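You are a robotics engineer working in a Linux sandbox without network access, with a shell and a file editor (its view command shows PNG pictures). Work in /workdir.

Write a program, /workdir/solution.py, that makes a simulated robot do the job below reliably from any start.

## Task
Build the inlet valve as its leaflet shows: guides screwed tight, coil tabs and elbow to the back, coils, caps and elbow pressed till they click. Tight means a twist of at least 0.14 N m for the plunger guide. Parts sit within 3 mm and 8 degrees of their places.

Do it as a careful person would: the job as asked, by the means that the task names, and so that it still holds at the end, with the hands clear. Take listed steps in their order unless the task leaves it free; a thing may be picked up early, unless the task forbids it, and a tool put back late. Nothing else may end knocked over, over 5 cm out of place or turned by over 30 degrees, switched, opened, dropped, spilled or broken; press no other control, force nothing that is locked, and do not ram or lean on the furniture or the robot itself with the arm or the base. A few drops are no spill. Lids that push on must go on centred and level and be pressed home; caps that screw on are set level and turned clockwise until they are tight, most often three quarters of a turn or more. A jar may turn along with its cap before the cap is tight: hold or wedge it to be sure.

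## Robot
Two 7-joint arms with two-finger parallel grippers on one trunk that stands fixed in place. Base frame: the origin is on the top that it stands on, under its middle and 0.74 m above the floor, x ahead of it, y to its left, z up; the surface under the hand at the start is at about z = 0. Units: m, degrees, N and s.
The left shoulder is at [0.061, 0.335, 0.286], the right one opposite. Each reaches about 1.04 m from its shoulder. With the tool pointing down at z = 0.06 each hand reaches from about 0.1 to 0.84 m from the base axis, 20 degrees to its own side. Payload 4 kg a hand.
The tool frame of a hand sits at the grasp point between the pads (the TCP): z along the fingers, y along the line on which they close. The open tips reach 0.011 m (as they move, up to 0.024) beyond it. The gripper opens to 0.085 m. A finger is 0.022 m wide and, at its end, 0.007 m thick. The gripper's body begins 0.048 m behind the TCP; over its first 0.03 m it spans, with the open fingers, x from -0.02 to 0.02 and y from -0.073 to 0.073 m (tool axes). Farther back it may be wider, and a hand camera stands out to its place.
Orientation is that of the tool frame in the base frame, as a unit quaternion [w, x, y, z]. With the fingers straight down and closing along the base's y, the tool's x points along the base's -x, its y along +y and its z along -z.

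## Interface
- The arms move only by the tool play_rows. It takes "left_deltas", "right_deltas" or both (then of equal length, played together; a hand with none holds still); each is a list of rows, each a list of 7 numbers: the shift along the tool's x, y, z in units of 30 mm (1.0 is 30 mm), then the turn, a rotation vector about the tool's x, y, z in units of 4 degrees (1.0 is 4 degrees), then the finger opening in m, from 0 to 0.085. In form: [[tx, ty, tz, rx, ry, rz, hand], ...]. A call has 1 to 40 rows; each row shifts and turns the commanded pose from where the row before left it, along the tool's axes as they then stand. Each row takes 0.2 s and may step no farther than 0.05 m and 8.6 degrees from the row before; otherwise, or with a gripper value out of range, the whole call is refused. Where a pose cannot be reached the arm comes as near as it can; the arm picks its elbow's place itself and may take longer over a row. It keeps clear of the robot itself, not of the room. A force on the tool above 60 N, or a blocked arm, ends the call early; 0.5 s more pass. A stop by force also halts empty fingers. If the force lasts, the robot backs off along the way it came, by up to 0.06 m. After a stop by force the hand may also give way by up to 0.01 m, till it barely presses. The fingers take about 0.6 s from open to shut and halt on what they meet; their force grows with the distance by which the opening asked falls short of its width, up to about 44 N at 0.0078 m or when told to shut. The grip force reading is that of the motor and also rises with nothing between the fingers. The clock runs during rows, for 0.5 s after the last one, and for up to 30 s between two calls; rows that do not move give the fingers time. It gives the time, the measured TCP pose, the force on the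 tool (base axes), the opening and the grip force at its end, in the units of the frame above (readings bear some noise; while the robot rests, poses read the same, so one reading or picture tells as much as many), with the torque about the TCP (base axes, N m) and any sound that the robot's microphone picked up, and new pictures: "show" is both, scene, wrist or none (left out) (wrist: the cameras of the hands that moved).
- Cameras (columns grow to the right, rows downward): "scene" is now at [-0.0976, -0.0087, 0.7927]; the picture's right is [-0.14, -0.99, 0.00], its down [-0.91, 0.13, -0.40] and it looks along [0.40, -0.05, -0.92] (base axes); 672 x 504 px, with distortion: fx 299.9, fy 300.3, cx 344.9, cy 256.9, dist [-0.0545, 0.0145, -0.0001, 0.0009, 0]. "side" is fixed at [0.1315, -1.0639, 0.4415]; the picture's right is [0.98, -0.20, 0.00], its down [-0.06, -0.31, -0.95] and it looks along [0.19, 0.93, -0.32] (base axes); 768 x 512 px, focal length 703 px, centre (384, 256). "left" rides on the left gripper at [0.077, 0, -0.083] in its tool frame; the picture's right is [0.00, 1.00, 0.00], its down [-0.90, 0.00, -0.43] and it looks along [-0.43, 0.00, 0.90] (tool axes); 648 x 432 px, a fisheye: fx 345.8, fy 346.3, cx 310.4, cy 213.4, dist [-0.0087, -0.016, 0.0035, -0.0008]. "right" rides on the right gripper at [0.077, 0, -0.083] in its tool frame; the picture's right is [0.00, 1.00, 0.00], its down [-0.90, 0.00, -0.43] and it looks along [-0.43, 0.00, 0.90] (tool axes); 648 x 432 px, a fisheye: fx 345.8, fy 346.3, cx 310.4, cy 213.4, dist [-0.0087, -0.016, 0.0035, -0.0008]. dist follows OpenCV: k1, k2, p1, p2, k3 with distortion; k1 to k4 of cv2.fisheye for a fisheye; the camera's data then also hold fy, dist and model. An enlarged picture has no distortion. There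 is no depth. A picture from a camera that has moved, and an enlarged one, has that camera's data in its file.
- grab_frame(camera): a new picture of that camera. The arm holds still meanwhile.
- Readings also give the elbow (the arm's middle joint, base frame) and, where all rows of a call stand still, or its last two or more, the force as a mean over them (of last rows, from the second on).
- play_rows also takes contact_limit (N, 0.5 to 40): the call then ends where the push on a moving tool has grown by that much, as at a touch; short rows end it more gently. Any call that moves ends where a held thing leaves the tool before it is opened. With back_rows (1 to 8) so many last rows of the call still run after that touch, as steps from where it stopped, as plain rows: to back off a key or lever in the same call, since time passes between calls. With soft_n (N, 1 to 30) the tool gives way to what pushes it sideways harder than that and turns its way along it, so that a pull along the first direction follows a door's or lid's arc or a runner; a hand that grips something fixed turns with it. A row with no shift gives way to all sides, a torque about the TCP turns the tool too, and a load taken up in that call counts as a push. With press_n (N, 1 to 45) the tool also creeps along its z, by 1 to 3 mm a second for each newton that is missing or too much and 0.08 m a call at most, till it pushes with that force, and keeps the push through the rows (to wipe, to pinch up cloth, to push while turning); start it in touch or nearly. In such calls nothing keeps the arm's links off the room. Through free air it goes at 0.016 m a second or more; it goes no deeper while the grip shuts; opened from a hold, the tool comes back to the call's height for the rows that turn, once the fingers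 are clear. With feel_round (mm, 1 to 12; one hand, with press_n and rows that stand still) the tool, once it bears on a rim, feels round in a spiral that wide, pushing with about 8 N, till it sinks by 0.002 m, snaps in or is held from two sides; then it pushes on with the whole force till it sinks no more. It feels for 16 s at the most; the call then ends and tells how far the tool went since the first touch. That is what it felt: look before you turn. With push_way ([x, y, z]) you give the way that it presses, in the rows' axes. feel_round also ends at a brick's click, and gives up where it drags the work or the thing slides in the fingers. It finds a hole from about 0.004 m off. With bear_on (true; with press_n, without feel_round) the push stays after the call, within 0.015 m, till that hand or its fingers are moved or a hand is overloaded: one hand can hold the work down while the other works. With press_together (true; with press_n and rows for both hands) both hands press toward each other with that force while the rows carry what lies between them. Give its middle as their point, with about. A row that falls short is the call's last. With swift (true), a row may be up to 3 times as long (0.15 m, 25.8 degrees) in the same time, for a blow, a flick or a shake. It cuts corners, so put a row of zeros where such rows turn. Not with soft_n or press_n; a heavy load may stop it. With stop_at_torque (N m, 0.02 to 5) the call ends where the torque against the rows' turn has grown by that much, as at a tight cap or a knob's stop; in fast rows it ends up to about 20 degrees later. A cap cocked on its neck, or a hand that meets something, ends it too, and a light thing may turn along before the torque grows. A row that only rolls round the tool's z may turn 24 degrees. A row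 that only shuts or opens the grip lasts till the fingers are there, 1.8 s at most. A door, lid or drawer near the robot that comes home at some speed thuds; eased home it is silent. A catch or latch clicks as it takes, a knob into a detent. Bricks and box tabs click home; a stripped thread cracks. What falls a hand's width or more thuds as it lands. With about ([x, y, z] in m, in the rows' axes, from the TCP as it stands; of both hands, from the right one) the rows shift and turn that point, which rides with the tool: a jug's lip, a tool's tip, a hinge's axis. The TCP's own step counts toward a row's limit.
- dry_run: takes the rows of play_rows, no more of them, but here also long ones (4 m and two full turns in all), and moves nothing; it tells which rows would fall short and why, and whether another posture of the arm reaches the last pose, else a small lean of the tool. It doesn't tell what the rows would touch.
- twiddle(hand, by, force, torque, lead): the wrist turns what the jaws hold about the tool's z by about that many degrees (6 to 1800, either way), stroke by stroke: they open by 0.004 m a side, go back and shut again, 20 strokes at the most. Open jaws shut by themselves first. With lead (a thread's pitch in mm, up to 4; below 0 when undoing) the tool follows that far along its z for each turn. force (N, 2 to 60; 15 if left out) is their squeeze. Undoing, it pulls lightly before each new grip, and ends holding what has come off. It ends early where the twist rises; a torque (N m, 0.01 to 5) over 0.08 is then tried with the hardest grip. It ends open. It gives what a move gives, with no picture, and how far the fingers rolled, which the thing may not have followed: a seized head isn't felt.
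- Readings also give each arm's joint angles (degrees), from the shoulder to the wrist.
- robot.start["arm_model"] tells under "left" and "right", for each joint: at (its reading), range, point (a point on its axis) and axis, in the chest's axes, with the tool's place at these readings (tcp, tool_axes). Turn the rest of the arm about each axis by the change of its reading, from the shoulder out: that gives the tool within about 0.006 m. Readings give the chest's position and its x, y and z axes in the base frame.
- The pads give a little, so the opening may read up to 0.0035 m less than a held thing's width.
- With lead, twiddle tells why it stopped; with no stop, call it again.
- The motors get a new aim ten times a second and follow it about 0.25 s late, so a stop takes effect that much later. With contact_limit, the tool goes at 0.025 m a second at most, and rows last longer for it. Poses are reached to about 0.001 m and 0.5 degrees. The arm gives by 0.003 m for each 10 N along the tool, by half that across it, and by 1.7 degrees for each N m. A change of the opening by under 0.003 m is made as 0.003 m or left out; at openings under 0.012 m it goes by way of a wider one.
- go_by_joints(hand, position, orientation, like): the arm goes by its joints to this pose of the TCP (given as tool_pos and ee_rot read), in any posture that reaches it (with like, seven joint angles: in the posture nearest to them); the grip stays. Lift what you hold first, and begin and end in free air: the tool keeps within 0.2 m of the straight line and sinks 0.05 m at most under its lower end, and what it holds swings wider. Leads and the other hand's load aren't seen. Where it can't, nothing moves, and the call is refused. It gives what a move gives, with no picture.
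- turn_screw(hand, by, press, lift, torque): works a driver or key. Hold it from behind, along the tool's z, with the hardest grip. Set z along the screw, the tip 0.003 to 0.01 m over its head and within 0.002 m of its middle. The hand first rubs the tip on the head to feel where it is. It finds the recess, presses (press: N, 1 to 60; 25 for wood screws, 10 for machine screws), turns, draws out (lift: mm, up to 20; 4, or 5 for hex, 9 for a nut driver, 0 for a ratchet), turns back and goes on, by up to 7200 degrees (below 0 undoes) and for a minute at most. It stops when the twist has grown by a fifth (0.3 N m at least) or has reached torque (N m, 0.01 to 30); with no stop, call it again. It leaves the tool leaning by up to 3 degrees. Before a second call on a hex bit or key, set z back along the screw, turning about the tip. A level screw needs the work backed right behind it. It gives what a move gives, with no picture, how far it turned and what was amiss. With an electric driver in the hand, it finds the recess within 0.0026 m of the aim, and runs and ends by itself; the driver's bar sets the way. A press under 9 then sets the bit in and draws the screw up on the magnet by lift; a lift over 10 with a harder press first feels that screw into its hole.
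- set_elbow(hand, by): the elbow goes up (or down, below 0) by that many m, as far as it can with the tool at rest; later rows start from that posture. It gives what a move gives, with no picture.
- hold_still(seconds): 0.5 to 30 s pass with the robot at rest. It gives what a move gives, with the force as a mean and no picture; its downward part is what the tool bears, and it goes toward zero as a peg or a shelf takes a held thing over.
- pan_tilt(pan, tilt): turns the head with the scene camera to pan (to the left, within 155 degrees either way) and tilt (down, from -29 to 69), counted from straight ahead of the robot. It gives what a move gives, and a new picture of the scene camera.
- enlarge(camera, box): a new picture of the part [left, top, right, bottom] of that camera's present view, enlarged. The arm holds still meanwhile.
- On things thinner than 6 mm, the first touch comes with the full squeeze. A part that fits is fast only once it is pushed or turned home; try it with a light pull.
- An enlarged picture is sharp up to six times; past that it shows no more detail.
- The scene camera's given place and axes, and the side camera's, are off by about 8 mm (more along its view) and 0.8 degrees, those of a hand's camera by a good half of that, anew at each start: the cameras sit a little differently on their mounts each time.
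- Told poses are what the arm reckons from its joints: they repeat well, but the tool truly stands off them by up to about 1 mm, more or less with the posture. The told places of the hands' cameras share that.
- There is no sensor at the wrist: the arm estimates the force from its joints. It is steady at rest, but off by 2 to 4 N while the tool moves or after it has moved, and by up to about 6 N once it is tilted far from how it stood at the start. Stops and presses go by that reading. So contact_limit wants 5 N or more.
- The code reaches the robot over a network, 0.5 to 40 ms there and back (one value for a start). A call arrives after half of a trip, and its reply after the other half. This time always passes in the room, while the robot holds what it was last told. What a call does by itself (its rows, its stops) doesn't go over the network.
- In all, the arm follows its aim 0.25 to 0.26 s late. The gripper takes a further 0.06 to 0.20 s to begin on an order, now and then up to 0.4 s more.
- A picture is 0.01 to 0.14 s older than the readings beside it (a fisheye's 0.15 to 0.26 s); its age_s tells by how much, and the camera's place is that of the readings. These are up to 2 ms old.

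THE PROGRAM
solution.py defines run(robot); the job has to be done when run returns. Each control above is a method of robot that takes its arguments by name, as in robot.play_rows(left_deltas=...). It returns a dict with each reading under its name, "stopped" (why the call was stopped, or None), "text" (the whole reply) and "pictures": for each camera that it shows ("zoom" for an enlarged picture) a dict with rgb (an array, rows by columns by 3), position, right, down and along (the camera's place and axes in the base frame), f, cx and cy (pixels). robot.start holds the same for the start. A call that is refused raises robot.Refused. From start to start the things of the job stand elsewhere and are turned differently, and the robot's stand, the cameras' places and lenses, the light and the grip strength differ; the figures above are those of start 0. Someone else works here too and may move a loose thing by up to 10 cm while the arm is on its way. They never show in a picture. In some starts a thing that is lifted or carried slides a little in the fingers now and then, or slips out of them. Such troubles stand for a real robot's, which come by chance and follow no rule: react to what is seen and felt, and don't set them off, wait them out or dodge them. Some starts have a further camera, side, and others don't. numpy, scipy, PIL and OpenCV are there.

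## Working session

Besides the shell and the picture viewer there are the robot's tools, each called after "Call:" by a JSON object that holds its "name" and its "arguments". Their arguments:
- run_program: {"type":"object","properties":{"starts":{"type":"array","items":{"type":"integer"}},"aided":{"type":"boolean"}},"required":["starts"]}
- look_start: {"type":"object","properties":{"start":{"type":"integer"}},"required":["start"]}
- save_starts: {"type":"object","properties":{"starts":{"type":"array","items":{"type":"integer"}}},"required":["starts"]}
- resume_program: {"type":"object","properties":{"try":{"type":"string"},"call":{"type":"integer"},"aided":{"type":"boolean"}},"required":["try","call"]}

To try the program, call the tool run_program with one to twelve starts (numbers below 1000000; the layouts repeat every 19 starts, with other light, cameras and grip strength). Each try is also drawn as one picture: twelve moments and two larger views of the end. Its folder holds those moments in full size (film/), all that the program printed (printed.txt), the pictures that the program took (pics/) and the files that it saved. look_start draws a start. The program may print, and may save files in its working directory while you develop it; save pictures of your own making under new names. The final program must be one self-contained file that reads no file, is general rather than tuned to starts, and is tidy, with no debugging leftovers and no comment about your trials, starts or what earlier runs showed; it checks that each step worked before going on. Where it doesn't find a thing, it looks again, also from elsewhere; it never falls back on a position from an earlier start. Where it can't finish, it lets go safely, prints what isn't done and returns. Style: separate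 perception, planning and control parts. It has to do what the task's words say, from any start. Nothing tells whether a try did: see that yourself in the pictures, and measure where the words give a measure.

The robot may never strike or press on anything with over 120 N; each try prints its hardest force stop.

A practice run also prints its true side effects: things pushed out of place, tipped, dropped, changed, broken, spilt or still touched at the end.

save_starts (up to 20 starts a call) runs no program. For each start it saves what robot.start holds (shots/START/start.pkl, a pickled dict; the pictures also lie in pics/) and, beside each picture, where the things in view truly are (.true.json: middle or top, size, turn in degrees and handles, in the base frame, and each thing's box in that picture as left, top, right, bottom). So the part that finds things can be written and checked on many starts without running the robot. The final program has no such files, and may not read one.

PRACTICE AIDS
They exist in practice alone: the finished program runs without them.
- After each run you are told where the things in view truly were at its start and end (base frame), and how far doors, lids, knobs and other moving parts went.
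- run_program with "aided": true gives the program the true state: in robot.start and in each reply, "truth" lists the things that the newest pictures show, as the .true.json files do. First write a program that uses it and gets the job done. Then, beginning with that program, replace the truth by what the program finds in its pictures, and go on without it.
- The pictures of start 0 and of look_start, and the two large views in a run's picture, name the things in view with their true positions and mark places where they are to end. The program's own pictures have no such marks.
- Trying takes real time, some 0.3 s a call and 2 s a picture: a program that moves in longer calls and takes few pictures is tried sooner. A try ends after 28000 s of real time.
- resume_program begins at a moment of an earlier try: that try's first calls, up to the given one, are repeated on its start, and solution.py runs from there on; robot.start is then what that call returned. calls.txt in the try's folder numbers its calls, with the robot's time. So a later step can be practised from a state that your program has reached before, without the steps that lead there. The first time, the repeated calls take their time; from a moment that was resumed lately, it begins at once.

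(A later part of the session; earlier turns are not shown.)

Call:
{"name": "run_program", "arguments": {"starts": [148,167,150,153,156,161,162,154], "aided": true}}

```text
start 148: the program ran to its end; ended at 1748 s after 973 calls; force stops 0; side effects: none; picture: runs/035_start148/film.png
truly, at the start (base frame, m): valve diaphragm middle [0.202, 0.117, 0.019], turned 168.0 degrees; steel plunger middle [0.261, -0.342, 0.026], turned -158.0 degrees; filter screen middle [0.465, 0.048, 0.021], turned 48.0 degrees; valve diaphragm middle [0.287, -0.384, 0.019], turned -44.0 degrees; steel plunger middle [0.416, -0.119, 0.026], turned 121.0 degrees; filter screen middle [0.331, -0.198, 0.021], turned 2.0 degrees; plunger guide middle [0.128, 0.153, 0.014], turned 159.0 degrees; red coil middle [0.142, -0.309, 0.013], turned 107.0 degrees; red dust cap middle [0.212, 0.24, 0.028], turned -92.0 degrees; plunger guide middle [0.175, -0.417, 0.018], turned -20.0 degrees; blue coil middle [0.408, -0.05, 0.027], turned -59.0 degrees; blue dust cap middle [0.424, -0.158, 0.028], turned 176.0 degrees; outlet elbow middle [0.386, 0.135, 0.02], turned -38.0 degrees; valve job board middle [0.341, -0.08, 0.017], turned -90.0 degrees; valve leaflet middle [0.611, -0.35, 0.133], turned -90.0 degrees; valve body middle [0.271, -0.08, 0.034], turned -90.0 degrees
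truly, at the end (base frame, m): valve diaphragm middle [0.287, -0.046, 0.059], turned 167.0 degrees; steel plunger middle [0.287, -0.045, 0.073], turned -158.0 degrees; filter screen middle [0.24, -0.046, 0.055], turned 47.0 degrees; valve diaphragm middle [0.288, -0.114, 0.059], turned -44.0 degrees; steel plunger middle [0.288, -0.114, 0.073], turned 122.0 degrees; filter screen middle [0.239, -0.114, 0.056], turned 2.0 degrees; plunger guide middle [0.287, -0.114, 0.078], turned -91.0 degrees; red coil middle [0.296, -0.046, 0.086], turned -89.0 degrees; red dust cap middle [0.24, -0.046, 0.052], turned -78.0 degrees; plunger guide middle [0.288, -0.046, 0.078], turned 117.0 degrees; blue coil middle [0.296, -0.114, 0.086], turned -90.0 degrees; blue dust cap middle [0.239, -0.114, 0.052], turned 176.0 degrees; outlet elbow middle [0.331, -0.08, 0.052], turned -90.0 degrees
The valve is built.

start 167: the program ran to its end; ended at 1899 s after 1057 calls; force stops 0; side effects: none; picture: runs/035_start167/film.png
truly, at the start (base frame, m): valve diaphragm middle [0.202, 0.117, 0.019], turned 168.0 degrees; steel plunger middle [0.261, -0.342, 0.026], turned -158.0 degrees; filter screen middle [0.465, 0.048, 0.021], turned 48.0 degrees; valve diaphragm middle [0.287, -0.384, 0.019], turned -44.0 degrees; steel plunger middle [0.416, -0.119, 0.026], turned 121.0 degrees; filter screen middle [0.331, -0.198, 0.021], turned 2.0 degrees; plunger guide middle [0.128, 0.153, 0.014], turned 159.0 degrees; red coil middle [0.142, -0.309, 0.013], turned 107.0 degrees; red dust cap middle [0.212, 0.24, 0.028], turned -92.0 degrees; plunger guide middle [0.175, -0.417, 0.018], turned -20.0 degrees; blue coil middle [0.408, -0.05, 0.027], turned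 -59.0 degrees; blue dust cap middle [0.424, -0.158, 0.028], turned 176.0 degrees; outlet elbow middle [0.386, 0.135, 0.02], turned -38.0 degrees; valve leaflet middle [0.611, -0.35, 0.133], turned -90.0 degrees; valve job board middle [0.341, -0.08, 0.017], turned -90.0 degrees; valve body middle [0.271, -0.08, 0.034], turned -90.0 degrees
truly, at the end (base frame, m): valve diaphragm middle [0.288, -0.046, 0.059], turned 163.0 degrees; steel plunger middle [0.288, -0.046, 0.073], turned -158.0 degrees; filter screen middle [0.239, -0.046, 0.055], turned 47.0 degrees; valve diaphragm middle [0.287, -0.114, 0.059], turned -50.0 degrees; steel plunger middle [0.287, -0.114, 0.073], turned 125.0 degrees; filter screen middle [0.238, -0.114, 0.056], turned 2.0 degrees; plunger guide middle [0.287, -0.114, 0.078], turned -84.0 degrees; red coil middle [0.295, -0.046, 0.086], turned -90.0 degrees; red dust cap middle [0.239, -0.046, 0.052], turned -77.0 degrees; plunger guide middle [0.287, -0.046, 0.078], turned 123.0 degrees; blue coil middle [0.295, -0.114, 0.086], turned -90.0 degrees; blue dust cap middle [0.239, -0.114, 0.052], turned 176.0 degrees; outlet elbow middle [0.331, -0.08, 0.052], turned -88.0 degrees
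Setback: the guide did not come up.
The valve is built.

start 150: the program ran to its end; ended at 1678 s after 931 calls; force stops 0; side effects: none; picture: runs/035_start150/film.png
truly, at the start (base frame, m): valve diaphragm middle [0.136, 0.191, 0.008], turned -83.0 degrees; steel plunger middle [0.128, -0.096, 0.015], turned 137.0 degrees; filter screen middle [0.455, 0.04, 0.021], turned -62.0 degrees; valve diaphragm middle [0.296, -0.416, 0.019], turned -91.0 degrees; steel plunger middle [0.318, 0.132, 0.026], turned 73.0 degrees; filter screen middle [0.339, -0.409, 0.021], turned -147.0 degrees; plunger guide middle [0.243, 0.248, 0.027], turned 82.0 degrees; red coil middle [0.148, -0.213, 0.016], turned 101.0 degrees; red dust cap middle [0.237, 0.059, 0.028], turned 171.0 degrees; plunger guide middle [0.285, -0.262, 0.025], turned -38.0 degrees; blue coil middle [0.415, -0.069, 0.027], turned 124.0 degrees; blue dust cap middle [0.394, -0.276, 0.028], turned 60.0 degrees; outlet elbow middle [0.323, 0.24, 0.02], turned -176.0 degrees; valve leaflet middle [0.611, -0.35, 0.133], turned -90.0 degrees; valve job board middle [0.341, -0.08, 0.017], turned -90.0 degrees; valve body middle [0.271, -0.08, 0.034], turned -90.0 degrees
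truly, at the end (base frame, m): filter screen middle [0.239, -0.114, 0.056], turned -62.0 degrees; valve diaphragm middle [0.288, -0.114, 0.059], turned -91.0 degrees; steel plunger middle [0.288, -0.115, 0.073], turned 72.0 degrees; filter screen middle [0.239, -0.046, 0.055], turned -178.0 degrees; plunger guide middle [0.287, -0.046, 0.078], turned -76.0 degrees; red coil middle [0.296, -0.046, 0.086], turned -90.0 degrees; red dust cap middle [0.239, -0.046, 0.052], turned 171.0 degrees; plunger guide middle [0.287, -0.114, 0.078], turned -146.0 degrees; blue coil middle [0.296, -0.114, 0.086], turned -90.0 degrees; blue dust cap middle [0.239, -0.114, 0.052], turned 60.0 degrees; outlet elbow middle [0.331, -0.081, 0.052], turned -92.0 degrees
Setback: the guide did not come up.
The valve is built.

start 153: the program ran to its end; ended at 2101 s after 1184 calls; force stops 0; side effects: none; picture: runs/035_start153/film.png
truly, at the start (base frame, m): valve diaphragm middle [0.259, 0.273, 0.019], turned -165.0 degrees; steel plunger middle [0.166, -0.135, 0.004], turned -90.0 degrees; filter screen middle [0.31, 0.276, 0.021], turned 25.0 degrees; valve diaphragm middle [0.333, -0.13, 0.019], turned 8.0 degrees; steel plunger middle [0.312, 0.22, 0.026], turned -29.0 degrees; filter screen middle [0.401, -0.225, 0.021], turned 7.0 degrees; plunger guide middle [0.26, 0.123, 0.025], turned -3.0 degrees; red coil middle [0.15, -0.317, 0.016], turned 99.0 degrees; red dust cap middle [0.164, 0.111, 0.017], turned 57.0 degrees; plunger guide middle [0.282, -0.172, 0.025], turned -88.0 degrees; blue coil middle [0.426, -0.041, 0.027], turned -30.0 degrees; blue dust cap middle [0.299, -0.361, 0.028], turned -22.0 degrees; outlet elbow middle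 [0.451, 0.134, 0.02], turned 69.0 degrees; valve leaflet middle [0.617, -0.287, 0.133], turned -90.0 degrees; valve job board middle [0.341, -0.03, 0.017], turned -90.0 degrees; valve body middle [0.271, -0.03, 0.034], turned -90.0 degrees
truly, at the end (base frame, m): valve diaphragm middle [0.287, 0.003, 0.059], turned -165.0 degrees; steel plunger middle [0.287, -0.064, 0.073], turned -173.0 degrees; filter screen middle [0.24, 0.004, 0.055], turned 24.0 degrees; valve diaphragm middle [0.287, -0.064, 0.059], turned 6.0 degrees; steel plunger middle [0.287, 0.003, 0.073], turned -29.0 degrees; filter screen middle [0.239, -0.064, 0.055], turned 6.0 degrees; plunger guide middle [0.287, 0.004, 0.078], turned 99.0 degrees; red coil middle [0.296, 0.004, 0.086], turned -90.0 degrees; red dust cap middle [0.239, 0.004, 0.052], turned 55.0 degrees; plunger guide middle [0.287, -0.064, 0.078], turned 24.0 degrees; blue coil middle [0.295, -0.064, 0.086], turned -91.0 degrees; blue dust cap middle [0.239, -0.064, 0.052], turned -23.0 degrees; outlet elbow middle [0.331, -0.03, 0.052], turned -89.0 degrees
Setback: the right arm was stopped on its way: stopped (right hand): the held thing left the tool; the commanded pose is now the measured one.
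Setback: the right arm was stopped on its way: stopped (right hand): the held thing left the tool; the commanded pose is now the measured one.
Setback: the right arm finds no way to its goal.
Setback: the right arm finds no way to its goal.
Setback: the right arm finds no way to its goal.
Setback: the right arm finds no way to its goal.
Setback: the left hand was stopped on its way up: stopped in row 3 (left hand): the held thing left the tool; the commanded pose is now the measured one.
Setback: the red coil is not where it was.
The valve is built.

start 156: the program ran to its end; ended at 1869 s after 1013 calls; force stops 0; side effects: none; picture: runs/035_start156/film.png
truly, at the start (base frame, m): valve diaphragm middle [0.174, 0.175, 0.013], turned -89.0 degrees; steel plunger middle [0.233, 0.069, 0.026], turned 141.0 degrees; filter screen middle [0.331, 0.229, 0.021], turned 74.0 degrees; valve diaphragm middle [0.288, -0.344, 0.019], turned 66.0 degrees; steel plunger middle [0.37, 0.022, 0.026], turned -159.0 degrees; filter screen middle [0.425, -0.195, 0.021], turned 79.0 degrees; plunger guide middle [0.141, 0.248, 0.014], turned 127.0 degrees; red coil middle [0.15, -0.217, 0.016], turned 119.0 degrees; red dust cap middle [0.14, -0.09, 0.017], turned -8.0 degrees; plunger guide middle [0.144, -0.42, 0.014], turned 152.0 degrees; blue coil middle [0.406, -0.034, 0.027], turned -59.0 degrees; blue dust cap middle [0.365, -0.392, 0.028], turned -89.0 degrees; outlet elbow middle [0.399, 0.122, 0.02], turned 131.0 degrees; valve leaflet middle [0.615, -0.328, 0.133], turned -91.0 degrees; valve job board middle [0.341, -0.08, 0.017], turned -90.0 degrees; valve body middle [0.271, -0.08, 0.034], turned -90.0 degrees
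truly, at the end (base frame, m): valve diaphragm middle [0.287, -0.046, 0.059], turned -114.0 degrees; steel plunger middle [0.287, -0.046, 0.073], turned 140.0 degrees; filter screen middle [0.24, -0.114, 0.055], turned 75.0 degrees; valve diaphragm middle [0.288, -0.114, 0.059], turned 70.0 degrees; steel plunger middle [0.288, -0.114, 0.073], turned -159.0 degrees; filter screen middle [0.24, -0.046, 0.056], turned 80.0 degrees; plunger guide middle [0.287, -0.046, 0.078], turned -78.0 degrees; red coil middle [0.296, -0.046, 0.086], turned -91.0 degrees; red dust cap middle [0.239, -0.046, 0.052], turned -7.0 degrees; plunger guide middle [0.287, -0.114, 0.078], turned 156.0 degrees; blue coil middle [0.296, -0.114, 0.086], turned -90.0 degrees; blue dust cap middle [0.239, -0.114, 0.052], turned -89.0 degrees; outlet elbow middle [0.331, -0.08, 0.052], turned -91.0 degrees
The valve is built.

start 161: the program ran to its end; ended at 1943 s after 1074 calls; force stops 0; side effects: none; picture: runs/035_start161/film.png
truly, at the start (base frame, m): valve diaphragm middle [0.16, 0.251, 0.009], turned 105.0 degrees; steel plunger middle [0.165, -0.104, 0.004], turned 88.0 degrees; filter screen middle [0.319, 0.173, 0.021], turned 77.0 degrees; valve diaphragm middle [0.379, -0.171, 0.019], turned 169.0 degrees; steel plunger middle [0.336, 0.236, 0.026], turned -64.0 degrees; filter screen middle [0.417, -0.066, 0.021], turned -169.0 degrees; plunger guide middle [0.165, 0.313, 0.014], turned -125.0 degrees; red coil middle [0.155, -0.031, 0.016], turned -38.0 degrees; red dust cap middle [0.144, 0.175, 0.016], turned 101.0 degrees; plunger guide middle [0.175, -0.299, 0.021], turned -179.0 degrees; blue coil middle [0.416, 0.093, 0.027], turned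 167.0 degrees; blue dust cap middle [0.388, -0.26, 0.028], turned 43.0 degrees; outlet elbow middle [0.374, 0.297, 0.02], turned 171.0 degrees; valve body middle [0.271, 0.02, 0.034], turned -90.0 degrees; valve job board middle [0.341, 0.02, 0.017], turned -90.0 degrees; valve leaflet middle [0.611, -0.25, 0.133], turned -90.0 degrees
truly, at the end (base frame, m): valve diaphragm middle [0.288, 0.053, 0.059], turned 141.0 degrees; steel plunger middle [0.287, -0.015, 0.073], turned -50.0 degrees; filter screen middle [0.24, 0.054, 0.055], turned 76.0 degrees; valve diaphragm middle [0.287, -0.015, 0.059], turned 166.0 degrees; steel plunger middle [0.288, 0.053, 0.073], turned -64.0 degrees; filter screen middle [0.24, -0.014, 0.055], turned -169.0 degrees; plunger guide middle [0.288, 0.053, 0.078], turned 36.0 degrees; red coil middle [0.296, 0.053, 0.086], turned -90.0 degrees; red dust cap middle [0.24, 0.054, 0.052], turned -135.0 degrees; plunger guide middle [0.287, -0.015, 0.078], turned 76.0 degrees; blue coil middle [0.296, -0.015, 0.086], turned -90.0 degrees; blue dust cap middle [0.239, -0.014, 0.052], turned 43.0 degrees; outlet elbow middle [0.331, 0.019, 0.052], turned -92.0 degrees
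The valve is built.

start 162: the program ran to its end; ended at 2374 s after 1329 calls; force stops 0; side effects: none; picture: runs/035_start162/film.png
truly, at the start (base frame, m): valve diaphragm middle [0.151, 0.28, 0.009], turned 84.0 degrees; steel plunger middle [0.169, -0.16, 0.015], turned 84.0 degrees; filter screen middle [0.31, 0.321, 0.021], turned -92.0 degrees; valve diaphragm middle [0.364, -0.096, 0.019], turned -104.0 degrees; steel plunger middle [0.364, 0.277, 0.026], turned 24.0 degrees; filter screen middle [0.349, -0.256, 0.021], turned 146.0 degrees; plunger guide middle [0.238, 0.386, 0.025], turned -113.0 degrees; red coil middle [0.266, -0.205, 0.027], turned -42.0 degrees; red dust cap middle [0.146, 0.328, 0.016], turned 84.0 degrees; plunger guide middle [0.143, 0.001, 0.014], turned -158.0 degrees; blue coil middle [0.431, 0.291, 0.027], turned 179.0 degrees; blue dust cap middle [0.415, -0.024, 0.028], turned -111.0 degrees; outlet elbow middle [0.311, 0.26, 0.02], turned -140.0 degrees; valve body middle [0.271, 0.07, 0.034], turned -90.0 degrees; valve job board middle [0.341, 0.07, 0.017], turned -90.0 degrees; valve leaflet middle [0.617, -0.19, 0.133], turned -90.0 degrees
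truly, at the end (base frame, m): valve diaphragm middle [0.287, 0.037, 0.059], turned -120.0 degrees; steel plunger middle [0.286, 0.037, 0.073], turned 84.0 degrees; filter screen middle [0.238, 0.104, 0.055], turned -91.0 degrees; valve diaphragm middle [0.286, 0.105, 0.059], turned -59.0 degrees; steel plunger middle [0.286, 0.105, 0.073], turned 24.0 degrees; filter screen middle [0.239, 0.036, 0.055], turned 19.0 degrees; plunger guide middle [0.286, 0.105, 0.078], turned 123.0 degrees; red coil middle [0.295, 0.105, 0.086], turned -90.0 degrees; red dust cap middle [0.238, 0.104, 0.052], turned 78.0 degrees; plunger guide middle [0.287, 0.037, 0.078], turned -130.0 degrees; blue coil middle [0.295, 0.037, 0.086], turned -91.0 degrees; blue dust cap middle [0.239, 0.036, 0.052], turned -111.0 degrees; outlet elbow middle [0.33, 0.071, 0.052], turned -88.0 degrees
Setback: the right hand was stopped on its way up: stopped in row 3 (right hand): the held thing left the tool; the commanded pose is now the measured one.
Setback: the left arm was stopped on its way: stopped (left hand): the held thing left the tool; the commanded pose is now the measured one.
Setback: the left arm does not reach its goal.
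Setback: there is no way to take the screen.
Setback: there is no way to take the screen.
The valve is built.

start 154: the program ran to its end; ended at 2061 s after 1165 calls; force stops 0; side effects: none; picture: runs/035_start154/film.png
truly, at the start (base frame, m): valve diaphragm middle [0.137, 0.24, 0.008], turned -95.0 degrees; steel plunger middle [0.149, 0.035, 0.015], turned 160.0 degrees; filter screen middle [0.433, 0.241, 0.021], turned -36.0 degrees; valve diaphragm middle [0.367, -0.092, 0.019], turned -50.0 degrees; steel plunger middle [0.29, 0.403, 0.026], turned -8.0 degrees; filter screen middle [0.335, -0.262, 0.021], turned 90.0 degrees; plunger guide middle [0.161, 0.151, 0.014], turned 113.0 degrees; red coil middle [0.276, -0.059, 0.027], turned -166.0 degrees; red dust cap middle [0.237, 0.211, 0.028], turned -80.0 degrees; plunger guide middle [0.107, -0.136, 0.014], turned 22.0 degrees; blue coil middle [0.432, 0.058, 0.027], turned 117.0 degrees; blue dust cap middle [0.286, -0.178, 0.028], turned -42.0 degrees; outlet elbow middle [0.398, 0.141, 0.02], turned -120.0 degrees; valve body middle [0.271, 0.07, 0.034], turned -90.0 degrees; valve job board middle [0.341, 0.07, 0.017], turned -90.0 degrees; valve leaflet middle [0.62, -0.196, 0.133], turned -90.0 degrees
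truly, at the end (base frame, m): valve diaphragm middle [0.287, 0.104, 0.059], turned -94.0 degrees; steel plunger middle [0.287, 0.104, 0.073], turned 161.0 degrees; filter screen middle [0.24, 0.104, 0.056], turned -35.0 degrees; valve diaphragm middle [0.288, 0.036, 0.059], turned -51.0 degrees; steel plunger middle [0.288, 0.036, 0.073], turned -8.0 degrees; filter screen middle [0.239, 0.036, 0.055], turned 61.0 degrees; plunger guide middle [0.287, 0.104, 0.078], turned -149.0 degrees; red coil middle [0.296, 0.104, 0.086], turned -92.0 degrees; red dust cap middle [0.239, 0.104, 0.052], turned -82.0 degrees; plunger guide middle [0.287, 0.036, 0.078], turned -85.0 degrees; blue coil middle [0.296, 0.036, 0.086], turned -90.0 degrees; blue dust cap middle [0.239, 0.036, 0.052], turned -42.0 degrees; outlet elbow middle [0.331, 0.07, 0.052], turned -89.0 degrees
The valve is built.
```

```bash
cd /workdir; for r in 148 167 150 153 162; do echo "== $r"; grep -nE "SETBACK|DOUBT|EXC|Traceback" runs/035_start$r/log.txt | cut -c1-170; done; for r in 148 167; do awk '/=== DO red coil/{p=1} /=== DO blue coil/{p=0} p' runs/035_start$r/log.txt | grep -E "study|plan|SETBACK|grip 2" | cut -c1-200 | head -14; done
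```

```text
== 148
== 167
204: 943.2   83 !!! SETBACK the guide did not come up call 521
== 150
190: 753.2   58 !!! SETBACK the guide did not come up call 414
== 153
15: 134.7   19 !!! SETBACK the right arm was stopped on its way: stopped (right hand): the held thing left the tool; the commanded pose is now the measured one call 77
30: 232.8   25 !!! SETBACK the right arm was stopped on its way: stopped (right hand): the held thing left the tool; the commanded pose is now the measured one call 127
44: 327.6   31 !!! SETBACK go_by_joints was refused: it found no way there; nothing moved call 177
45: 330.7   31 !!! SETBACK go_by_joints was refused: it found no way there; nothing moved call 178
164: 687.6   63 !!! SETBACK the right arm finds no way to its goal call 403
180: 759.9   68 !!! SETBACK the right arm finds no way to its goal call 450
185: 781.7   72 !!! SETBACK the right arm finds no way to its goal call 465
233:1022.9   81 !!! SETBACK the right arm finds no way to its goal call 569
306:1366.8  100 !!! SETBACK the left hand was stopped on its way up: stopped in row 3 (left hand): the held thing left the tool; the commanded pose is now the measured on
317:1411.4  106 !!! SETBACK the red coil is not where it was call 765
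== 162
71: 448.2   38 !!! SETBACK the right hand was stopped on its way up: stopped in row 3 (right hand): the held thing left the tool; the commanded pose is now the measured o
286:1325.0   82 !!! SETBACK the left arm was stopped on its way: stopped (left hand): the held thing left the tool; the commanded pose is now the measured one call 712
394:1737.0  121 !!! SETBACK the left arm does not reach its goal call 952
427:1883.4  140 !!! SETBACK there is no way to take the screen call 1043
431:1892.8  143 !!! SETBACK there is no way to take the screen call 1048
1068.0   72 study v[91, 92] red coil@[ 143.  -308.4   13.7] tilt 90 hd 107 sup 0.49 sh 0.40
1068.0   79 plan right final False lean 37/37 open 48.0/48.0 cost 21.0 goal [ 237.8 -307.5   27. ] grip [-11.5 -19.4  -2.2] TRUE [ 142. -309.   13.] tilt 90 yaw 107.0
1087.2   79   grip 23.0 -> 30.7 g 43.1 F [0.9 2.3 2.6] Tz 0.2 dT -0.13
1103.8   81 study v[95, 96] red coil@[ 222.  -300.5   24.7] tilt 90 hd 91 sup 0.75 sh 0.58
1103.8   85 plan right final False lean 47/60 open 48.0/48.0 cost 11.3 goal [418.9 139.7  26.7] grip [  7.9 -13.7  16. ] TRUE [ 221. -301.   24.] tilt 90 yaw 91.0
1121.3   85   grip 23.0 -> 32.0 g 39.0 F [-0.8 -1.6  1.1] Tz -0.24 dT -0.04
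1161.8   88 study v[99, 100] red coil@[403.2 139.4  35.1] tilt 90 hd 13 sup 0.68 sh 0.52
1161.8   89 plan right final False lean 40/50 open 48.0/48.0 cost 5.8 goal [409.  134.6  11. ] grip [11.6 -0.  28.4] TRUE [403. 139.  35.] tilt 90 yaw -90.0
1179.1   89   grip 23.0 -> 31.5 g 42.4 F [ 0.6 -1.6  0.8] Tz -0.02 dT 0.00
1207.8   91 study v[103, 104] red coil@[404.  140.3  27. ] tilt 0 hd 145 sup 0.52 sh 0.50
1207.8   91 plan right final True lean 0/0 open 48.0/48.0 cost 1.3 goal [288.3 -45.8  70. ] grip [ 0.   0.  30.9] TRUE [403. 140.  27.] tilt 0 yaw 55.0
1233.3   91   grip 23.0 -> 30.5 g 42.4 F [-0.2 -1.8  0.5] Tz -0.07 dT 0.02
1244.0   96 study v[122, 123] red coil@[ 140.3 -309.6   13.7] tilt 90 hd 107 sup 0.73 sh 0.37
1244.0  102 plan right final False lean 37/37 open 48.0/48.0 cost 21.1 goal [ 277.1 -363.4   26.9] grip [-11.5 -19.3  -2.2] TRUE [ 142. -309.   13.] tilt 90 yaw 107.0
1262.8  103   grip 23.0 -> 30.8 g 38.7 F [-0.5 -1.4  1.1] Tz -0.08 dT 0.11
1279.1  105 study v[126, 127] red coil@[ 258.9 -361.9   24.6] tilt 90 hd 111 sup 0.64 sh 0.60
1279.1  108 plan left final False lean 58/50 open 48.0/48.0 cost 11.9 goal [416.4 138.   26.7] grip [ 10.2 -12.2  16. ] TRUE [ 260. -361.   24.] tilt 90 yaw 111.0
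1307.6  108   grip 23.0 -> 32.0 g 39.7 F [-0.3 -3.4 -0.9] Tz 0.0 dT -0.01
1342.5  111 study v[131, 132] red coil@[400.4 138.2  35.1] tilt 90 hd -53 sup 0.54 sh 0.52
1342.5  112 plan right final False lean 40/50 open 48.0/48.0 cost 6.3 goal [399.  145.9  11. ] grip [11.1  0.1 30.5] TRUE [401. 138.  35.] tilt 90 yaw -90.0
1366.7  112   grip 23.0 -> 31.6 g 48.0 F [-0.3 -2.6 -1.4] Tz 0.46 dT 0.01
1404.7  113 study v[135, 136] red coil@[399.9 137.4  27. ] tilt 0 hd -80 sup 0.57 sh 0.52
1404.7  113 plan right final True lean 0/0 open 48.0/48.0 cost 0.7 goal [285.4 -46.9  70.6] grip [ 0.   0.  30.9] TRUE [402. 138.  27.] tilt 0 yaw -169.0
1417.3  114   grip 23.0 -> 31.6 g 48.2 F [-0.2 -2.5  0.1] Tz 0.13 dT 0.08
```

```bash
cd /workdir; cat src/g_control.py
```

```text
# ======================================================================================
# Control: moving an arm, gripping and taking pictures
# ======================================================================================

class Arm:
    """One arm with its hand and camera. Both arms share the dict of the latest readings."""

    def __init__(self, robot, side, readings):
        self.robot, self.side, self.readings = robot, side, readings
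        chest = frame(np.array(readings["chest axes"]).T, readings["chest position"])
        self.kinematics = Kinematics(robot.start["arm_model"][side], chest)
        self.lens = robot.start["pictures"][side]
        self.mounting = np.eye(4)
        self.opening = FULL_OPENING
        self.parked = False
        self.grey = None        # the board's tone in the latest picture that showed it
        self.sounds = []
        self.held_width = 0.0
        self.load = None        # the Thing in the fingers, with its pose in the tool frame

    def call(self, control, **arguments):
        try:
            reply = getattr(self.robot, control)(**arguments)
        except self.robot.Refused as refusal:
            raise Setback(f"{control} was refused: {refusal}") from None
        self.readings.update(reply)
        if reply.get("heard"):
            self.sounds.append(str(reply["heard"]))
        return reply

    def reading(self, name):
        return np.array(self.readings[f"{self.side}_{name}"])

    @property
    def pose(self):
        return frame(Rotation.from_quat(np.roll(self.reading("ee_rot"), -1)).as_matrix(), self.reading("tool_pos"))

    @property
    def angles(self):
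        return self.reading("joint angles") * self.kinematics.signs

    @property
    def gap(self):
        return self.opening if self.load is None else self.held_width

    @property
    def cloud(self):
        return hand_cloud(self.gap, self.load)

    def rows(self, moves):
        """The argument that has this hand make steps of three shifts and a rotation vector each."""
        scale = np.repeat([30 * MM, np.radians(4)], 3)
        return {f"{self.side}_deltas": [[*map(float, move / scale), float(self.opening)] for move in moves]}

    def moves(self, poses, stride=45 * MM, swing=8):
        way = [self.pose] + stepped([self.pose, *poses], stride, swing)
        return [move_between(a, b) for a, b in zip(way, way[1:])]

    def play(self, moves, **options):
        """Plays steps until they end or a call stops."""
        for first in range(0, len(moves), 40):
            reply = self.call("play_rows", **self.rows(moves[first:first + 40]), **options)
            if reply["stopped"]:
                break
        return reply

    def follow(self, poses, stride=45 * MM, swing=8):
        return self.play(self.moves(poses, stride, swing) + [np.zeros(6)])

    def stay(self, rows, **options):
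        return self.play(np.zeros((rows, 6)), **options)

    def is_at(self, pose, distance=3 * MM, angle=2.0):
        return np.all(np.less(apart(self.pose, pose), (distance, angle)))

    def travel(self, bench, goal, *onward):
        """Goes to a pose in free air, in a posture from which the hand can go on to further ones."""
        self.parked = False
        straight = np.array([self.pose, *stepped([self.pose, goal], 5 * MM, 3)])
        if not (self.is_at(goal, 30 * MM, 20) and keeps_clear(self.cloud, straight, bench.obstacles(self.side))):
            self.cross(bench, [goal, *onward])
        stopped = not self.is_at(goal) and self.follow([goal])["stopped"]
        if stopped or not self.is_at(goal, 5 * MM, 3):
            raise Setback(f"the {self.side} arm does not reach its goal")

    def cross(self, bench, goals):
        """Goes up, no higher than it has to, and by the joints to a pose over the first goal."""
        failures = 0
        for floor, roundabout, leeway in ((0.075, False, 3), (0.1, False, 3), (0.135, True, 3), (0.135, True, 3),
                                          (0.18, True, 3), (0.22, True, 3), (0.18, True, 15)):
            self.rise_over(floor)
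            found = routes(self, bench, goals, floor, roundabout, leeway * MM)
            route = next(itertools.islice(found, failures // 2, None), None)
            if route and all(map(self.hop, route)):
                return
            failures += route is not None
            if roundabout:
                self.draw_back(bench)
        raise Setback(f"the {self.side} arm finds no way to its goal")

    def draw_back(self, bench):
        """Goes a little way toward the middle of the board, where there is more room to turn."""
        goal = shifts(70 * MM * unit((bench.board[:3, 3] - self.pose[:3, 3]) * (1, 1, 0))) @ self.pose
        if keeps_clear(self.cloud, np.array([self.pose, *stepped([self.pose, goal], 10 * MM, 3)]),
                       bench.obstacles(self.side), 0.0):
            self.follow([goal], 25 * MM)

    def hop(self, angles):
        """Goes to a posture by the joints or, if the robot refuses that, by rows; tells whether it got there."""
        pose, arrived = self.kinematics.pose(angles), True
        try:
            reply = self.call("go_by_joints", hand=self.side, position=pose[:3, 3].tolist(),
                              orientation=np.roll(Rotation.from_matrix(pose[:3, :3]).as_quat(), 1).tolist(),
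                              like=(angles * self.kinematics.signs).tolist())
        except Setback:
            reply = self.follow(self.kinematics.pose(np.linspace(self.angles, angles, 12)[1:]), 20 * MM, 5)
            arrived = self.is_at(pose, 10 * MM, 5) and np.abs(self.angles - angles).max() < 25
        if reply["stopped"]:
            raise Setback(f"the {self.side} arm was stopped on its way: {reply['stopped']}")
        return arrived

    def resting_angles(self):
        return np.array([25 * OUTWARD[self.side], 0, 0, 75, 0, 100, np.clip(self.angles[6], -100, 100)])

    def park(self, bench):
        if not self.parked:
            self.travel(bench, self.kinematics.pose(self.resting_angles()))
            self.parked = True

    def settle(self, goal):
        """Makes a short move, and then good what it fell short by."""
        for near, share in ((0.3, 1.0), (0.4, 1.0), (0.5, 0.6), (0.8, 0.5), (1.0, 0.5)):
            if self.is_at(goal, near * MM, near + 0.1):
                break
            stopped = self.follow([between(self.pose, goal, share)])["stopped"]
            if stopped:
                raise Setback(f"the {self.side} hand was stopped: {stopped}")
        if not self.is_at(goal, 2.5 * MM, 2):
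            raise Setback(f"the {self.side} hand fell short of its goal")

    def lower(self, goal, slowly=6 * MM):
        """Goes to a pose, the last of the way slowly, unless it touches something; tells how far above it is."""
        near = raised(goal, np.clip(self.pose[2, 3] - goal[2, 3], 0, slowly))
        self.play(self.moves([near, *stepped([near, goal], 1.5 * MM, 2)], 5 * MM, 2), contact_limit=7)
        return self.pose[2, 3] - goal[2, 3]

    def rise(self, height):
        return self.follow([raised(self.pose, height)], 15 * MM)

    def rise_over(self, floor):
        """Lifts the hand until all of it, and its load, is over a height."""
        height = floor - self.cloud.lowest(self.pose)
        stopped = height > 3 * MM and self.follow([raised(self.pose, height)], 30 * MM)["stopped"]
        if stopped:
            raise Setback(f"the {self.side} hand was stopped on its way up: {stopped}")

    def press(self, force, rows=8, **options):
        """Pushes straight down."""
        return self.stay(rows, press_n=force, push_way=(-self.pose[2, :3]).tolist(), **options)

    def grip(self, opening):
        self.opening = float(np.clip(opening, 0, FULL_OPENING))
        self.stay(2)
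        return float(self.reading("width"))

    def let_go(self, opening):
        self.load = None
        self.grip(opening)

    def picture(self, bench, target, radius):
        """An enlarged view of a ball round the target."""
        sight = carry(inverse(self.pose @ CAMERA_ON_TOOL @ self.mounting), target)
        focal, size = self.lens["f"], np.array(self.lens["rgb"].shape[1::-1])
        middle = (self.lens["cx"], self.lens["cy"]) + focal * unit(sight[:2]) * np.radians(angle_between(sight, UP))
        half = int(np.clip(focal * np.arctan(radius / np.linalg.norm(sight)), 54, size.min() / 2 - 1))
        middle = np.clip(np.rint(middle), half, size - half).astype(int)
        reply = self.call("enlarge", camera=self.side, box=[*map(int, middle - half), *map(int, middle + half)])
        view = View(reply["pictures"]["zoom"], self.pose, self.mounting)
        view.blinds = [(hand_shape(round(self.gap / MM))[0], self.pose)]
        view.distance, tone = np.linalg.norm(sight), board_grey(view, bench)
        view.grey = self.grey = tone if tone is not None else self.grey if self.grey is not None else np.full(3, 4.5)
        return view
```

```bash
cd /workdir; sed -n '150,190p;225,236p' runs/035_start153/log.txt | cut -c1-210; python3 dev/t_state.py 035_start153 2>&1 | cut -c1-260 | head -60
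```

```text
 655.3   57   #381 r play_rows {'contact_limit': 7} [281.6 -42.2  86.1] F [ 1.4 -1.2  4.9] Tz 0.03 w 7.9 g 57.1   
 655.3   57   lower [-1.2 -0.3 -0.2  0.2  0.3 -0.1]
 655.3   57   valve v[72] [ 0.  -0.   0.2 -0.4] 0.53
 655.3   57   load v[72] [-0.1 -0.2 -0.1] 0 0.66 true-it [0.  0.7 0.1] tilt 178/0
 655.3   57   engaged True [ 0.6 -0.1] [0.3 0. ]
 656.8   57   grip 24.0 -> 23.8 g 0.0 F [ 1.9 -1.   2.2] Tz 0.04 dT -0.01
 664.3   58   valve v[73] [-0.2  0.3 -0.3 -0.1] 0.62
 664.3   58   valve v[74] [ 0.   0.6 -0.5  0.1] 0.56
 664.3   58   seated v[73, 74] plunger@[286.2 -63.2  72.6] tilt 0 hd -0 sup 0.53 sh 0.51 TRUE [287. -64.  73.] tilt 180 yaw -174.0
 664.3   59   misfit [ 0.2 -0.2] [0.3 0. ]
 664.3   59 === DO guide (red seat) attempt 0 call 389 MB 286
 671.8   60 study v[75, 76] guide@[ 277.2 -171.1   24.9] tilt 105 hd 91 sup 0.40 sh 0.45
 671.8   63 plan right final False lean 60/45 open 29.1/29.1 cost 5.7 goal [ 300.8 -188.8   11. ] grip [-16.9   0.4  50.8] TRUE [ 278. -172.   25.] tilt 106 yaw -133.0
 677.6   63   grip 29.1 -> 29.5 g 0.1 F [ 1.2 -0.3  0.1] Tz -0.11 dT 0.00
 687.6   63 !!! SETBACK the right arm finds no way to its goal call 403
 688.5   63 === DO guide (red seat) attempt 1 call 404 MB 412
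 695.8   65 study v[77, 78] guide@[259.  127.5  24.9] tilt 106 hd 180 sup 0.58 sh 0.37
 695.8   66 plan right final False lean 31/75 open 23.1/29.1 cost 5.0 goal [402.4 190.8  11. ] grip [-20.2  -0.8  44.9] TRUE [260. 127.  25.] tilt 106 yaw 43.0
 699.2   66   grip 23.1 -> 23.8 g 0.0 F [1.  0.2 0.9] Tz 0.0 dT 0.01
 703.8   66   hoverfit v[79] [ 0.5 -0.5  0. ] 0.76 was 0.58
 709.7   66   #418 r play_rows {'contact_limit': 7} [280.3 124.   41. ] F [2.9 0.7 1.8] Tz 0.15 w 23.8 g 0.0   
 709.7   66   lower [-0.6 -0.1 -1.   0.2  0.3  0.2]
 711.0   66   grip 4.1 -> 13.3 g 49.9 F [2.3 0.7 1.5] Tz 0.09 dT 0.06
 724.8   66   load v[80] [ 1.4 -0.9  1.1] 0 0.62 true-it [-0.5  1.2 -1.2] tilt 0/0
 730.0   66   #431 r play_rows {'contact_limit': 7} [385.9 175.5  54.8] F [-1.  -1.2  4.5] Tz 0.13 w 13.3 g 49.4   
 730.0   66   lower [ 0.9  0.2  0.2 -0.1 -0.1 -0. ]
 731.2   66   grip 29.1 -> 28.8 g 0.1 F [-0.7 -2.7 -0.1] Tz 0.24 dT -0.11
 747.1   68 study v[81, 82] guide@[ 277.4 -170.8   24.8] tilt 106 hd 90 sup 0.58 sh 0.40
 747.1   68 plan right final False lean 66/40 open 29.1/29.1 cost 7.2 goal [ 300.8 -188.8   11. ] grip [-15.3   0.5  51.5] TRUE [ 278. -172.   25.] tilt 106 yaw -133.0
 749.9   68   grip 29.1 -> 28.8 g 0.1 F [1.9 1.2 0.6] Tz 0.0 dT 0.00
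 759.9   68 !!! SETBACK the right arm finds no way to its goal call 450
 760.8   68 === DO guide (red seat) attempt 2 call 451 MB 412
 767.7   70 study v[83, 84] guide@[ 276.9 -171.3   24.8] tilt 106 hd 104 sup 0.44 sh 0.39
 767.7   72 plan right final False lean 61/45 open 29.1/29.1 cost 6.8 goal [ 441.  -149.3   11. ] grip [-16.9  -0.6  50.8] TRUE [ 278. -172.   25.] tilt 106 yaw -133.0
 771.8   72   grip 29.1 -> 28.8 g 0.0 F [ 1.5 -0.1  0.1] Tz 0.04 dT 0.00
 781.7   72 !!! SETBACK the right arm finds no way to its goal call 465
 782.6   72 === DO guide (red seat) attempt 3 call 466 MB 424
 792.3   73 study v[85, 86] guide@[401.6 190.   40. ] tilt 0 hd -0 sup 0.37 sh 0.49
 792.3   73 plan right final True lean 0/0 open 29.1/29.1 cost 0.4 goal [287.    4.9  48.2] grip [ 0.   0.  51.5] TRUE [403. 190.  40.] tilt 0 yaw -158.0
 794.1   73   grip 29.1 -> 28.8 g 0.0 F [ 1.7 -0.5 -0.1] Tz -0.16 dT 0.01
 810.0   73   hoverfit v[87] [-0.2  0.9  0. ] 0.61 was 0.37
1000.7   76   valve v[92] [ 0.3 -1.1 -0.1 -0.1] 0.6
1000.7   76   valve v[93] [-0.4 -0.6  0.1 -0.1] 0.58
1000.7   76   seated v[92, 93] guide@[286.6   4.1  77.9] tilt 0 hd -1 sup 0.56 sh 0.50 TRUE [287.   4.  78.] tilt 0 yaw 100.0
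1000.7   77   misfit [0.2 0.2] [0.3 0. ]
1000.7   77 === DO guide (blue seat) attempt 0 call 555 MB 424
1008.1   78 study v[94, 95] guide@[ 276.8 -171.5   24.9] tilt 106 hd 105 sup 0.50 sh 0.39
1008.1   81 plan right final False lean 61/45 open 29.1/29.1 cost 5.6 goal [ 300.8 -188.8   11. ] grip [-16.9  -0.7  50.8] TRUE [ 278. -172.   25.] tilt 106 yaw -133.0
1013.0   81   grip 29.1 -> 28.8 g 0.1 F [ 0.  -0.3  0.9] Tz 0.03 dT 0.01
1022.9   81 !!! SETBACK the right arm finds no way to its goal call 569
1023.8   81 === DO guide (blue seat) attempt 1 call 570 MB 427
1032.0   83 study v[96, 97] guide@[ 276.8 -171.3   25. ] tilt 105 hd 105 sup 0.48 sh 0.39
1032.0   85 plan right final False lean 60/45 open 29.1/29.1 cost 6.0 goal [ 260.6 -248.6   11. ] grip [-16.9  -0.6  50.8] TRUE [ 278. -172.   25.] tilt 106 yaw -133.0
035_start153 403 right [48. 42.  4. 61. -0. 99.  6.] [0.3617 0.0337 0.2455] goal [ 0.2799 -0.1964  0.0782] [[ -28.   53.   -0.  137.   60.   55.  171.]
 [ -28.   53.   -0.  137. -120.  -55.   -9.]] [  inf 0.938]
  floor 0.135 [[ -28.   37.   -0.  138.   53.   64. -175.]
 [ -28.   37.   -0.  138. -127.  -64.    5.]]
  -> None
  floor 0.22 [[ -28.   21.   -0.  134.   47.   76. -159.]
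 [ -28.   21.   -0.  134. -133.  -76.   21.]]
  -> None
035_start153 450 right [33. 25.  3. 90. 21. 70. 73.] [0.3585 0.0171 0.2462] goal [ 0.2806 -0.1963  0.0768] [[ -30.   57.   -0.  133.   57.   60.  170.]
 [ -30.   57.   -0.  133. -123.  -60.  -10.]] [   inf 0.9677]
  floor 0.135 [[ -30.   43.   -0.  135.   52.   67. -178.]
 [ -30.   43.   -0.  135. -128.  -67.    2.]]
  -> None
  floor 0.22 [[ -30.   27.   -0.  134.   48.   79. -164.]
 [ -30.   27.   -0.  134. -132.  -79.   16.]]
  -> None
035_start153 465 right [51. 42.  2. 60. -4. 99. -7.] [0.364  0.0344 0.2454] goal [ 0.28   -0.1967  0.0782] [[ -28.   53.   -0.  136.   59.   56.  171.]
 [ -28.   53.   -0.  136. -121.  -56.   -9.]] [   inf 0.8473]
  floor 0.135 [[ -28.   38.   -0.  137.   52.   64. -175.]
 [ -28.   38.   -0.  137. -128.  -64.    5.]]
  -> None
  floor 0.22 [[ -28.   22.   -0.  134.   47.   77. -159.]
 [ -28.   22.   -0.  134. -133.  -77.   21.]]
  -> None
035_start153 569 right [46. 42.  3. 60. -1. 99.  4.] [0.373  0.0287 0.2451] goal [ 0.2799 -0.1969  0.0782] [[ -28.   53.   -0.  136.   59.   56.  171.]
 [ -28.   53.   -0.  136. -121.  -56.   -9.]] [   inf 0.8496]
  floor 0.135 [[ -28.   37.   -0.  137.   52.   64. -175.]
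 [ -28.   37.   -0.  137. -128.  -64.    5.]]
  -> None
  floor 0.22 [[ -28.   21.   -0.  134.   47.   77. -159.]
 [ -28.   21.   -0.  134. -133.  -77.   21.]]
  -> None
```

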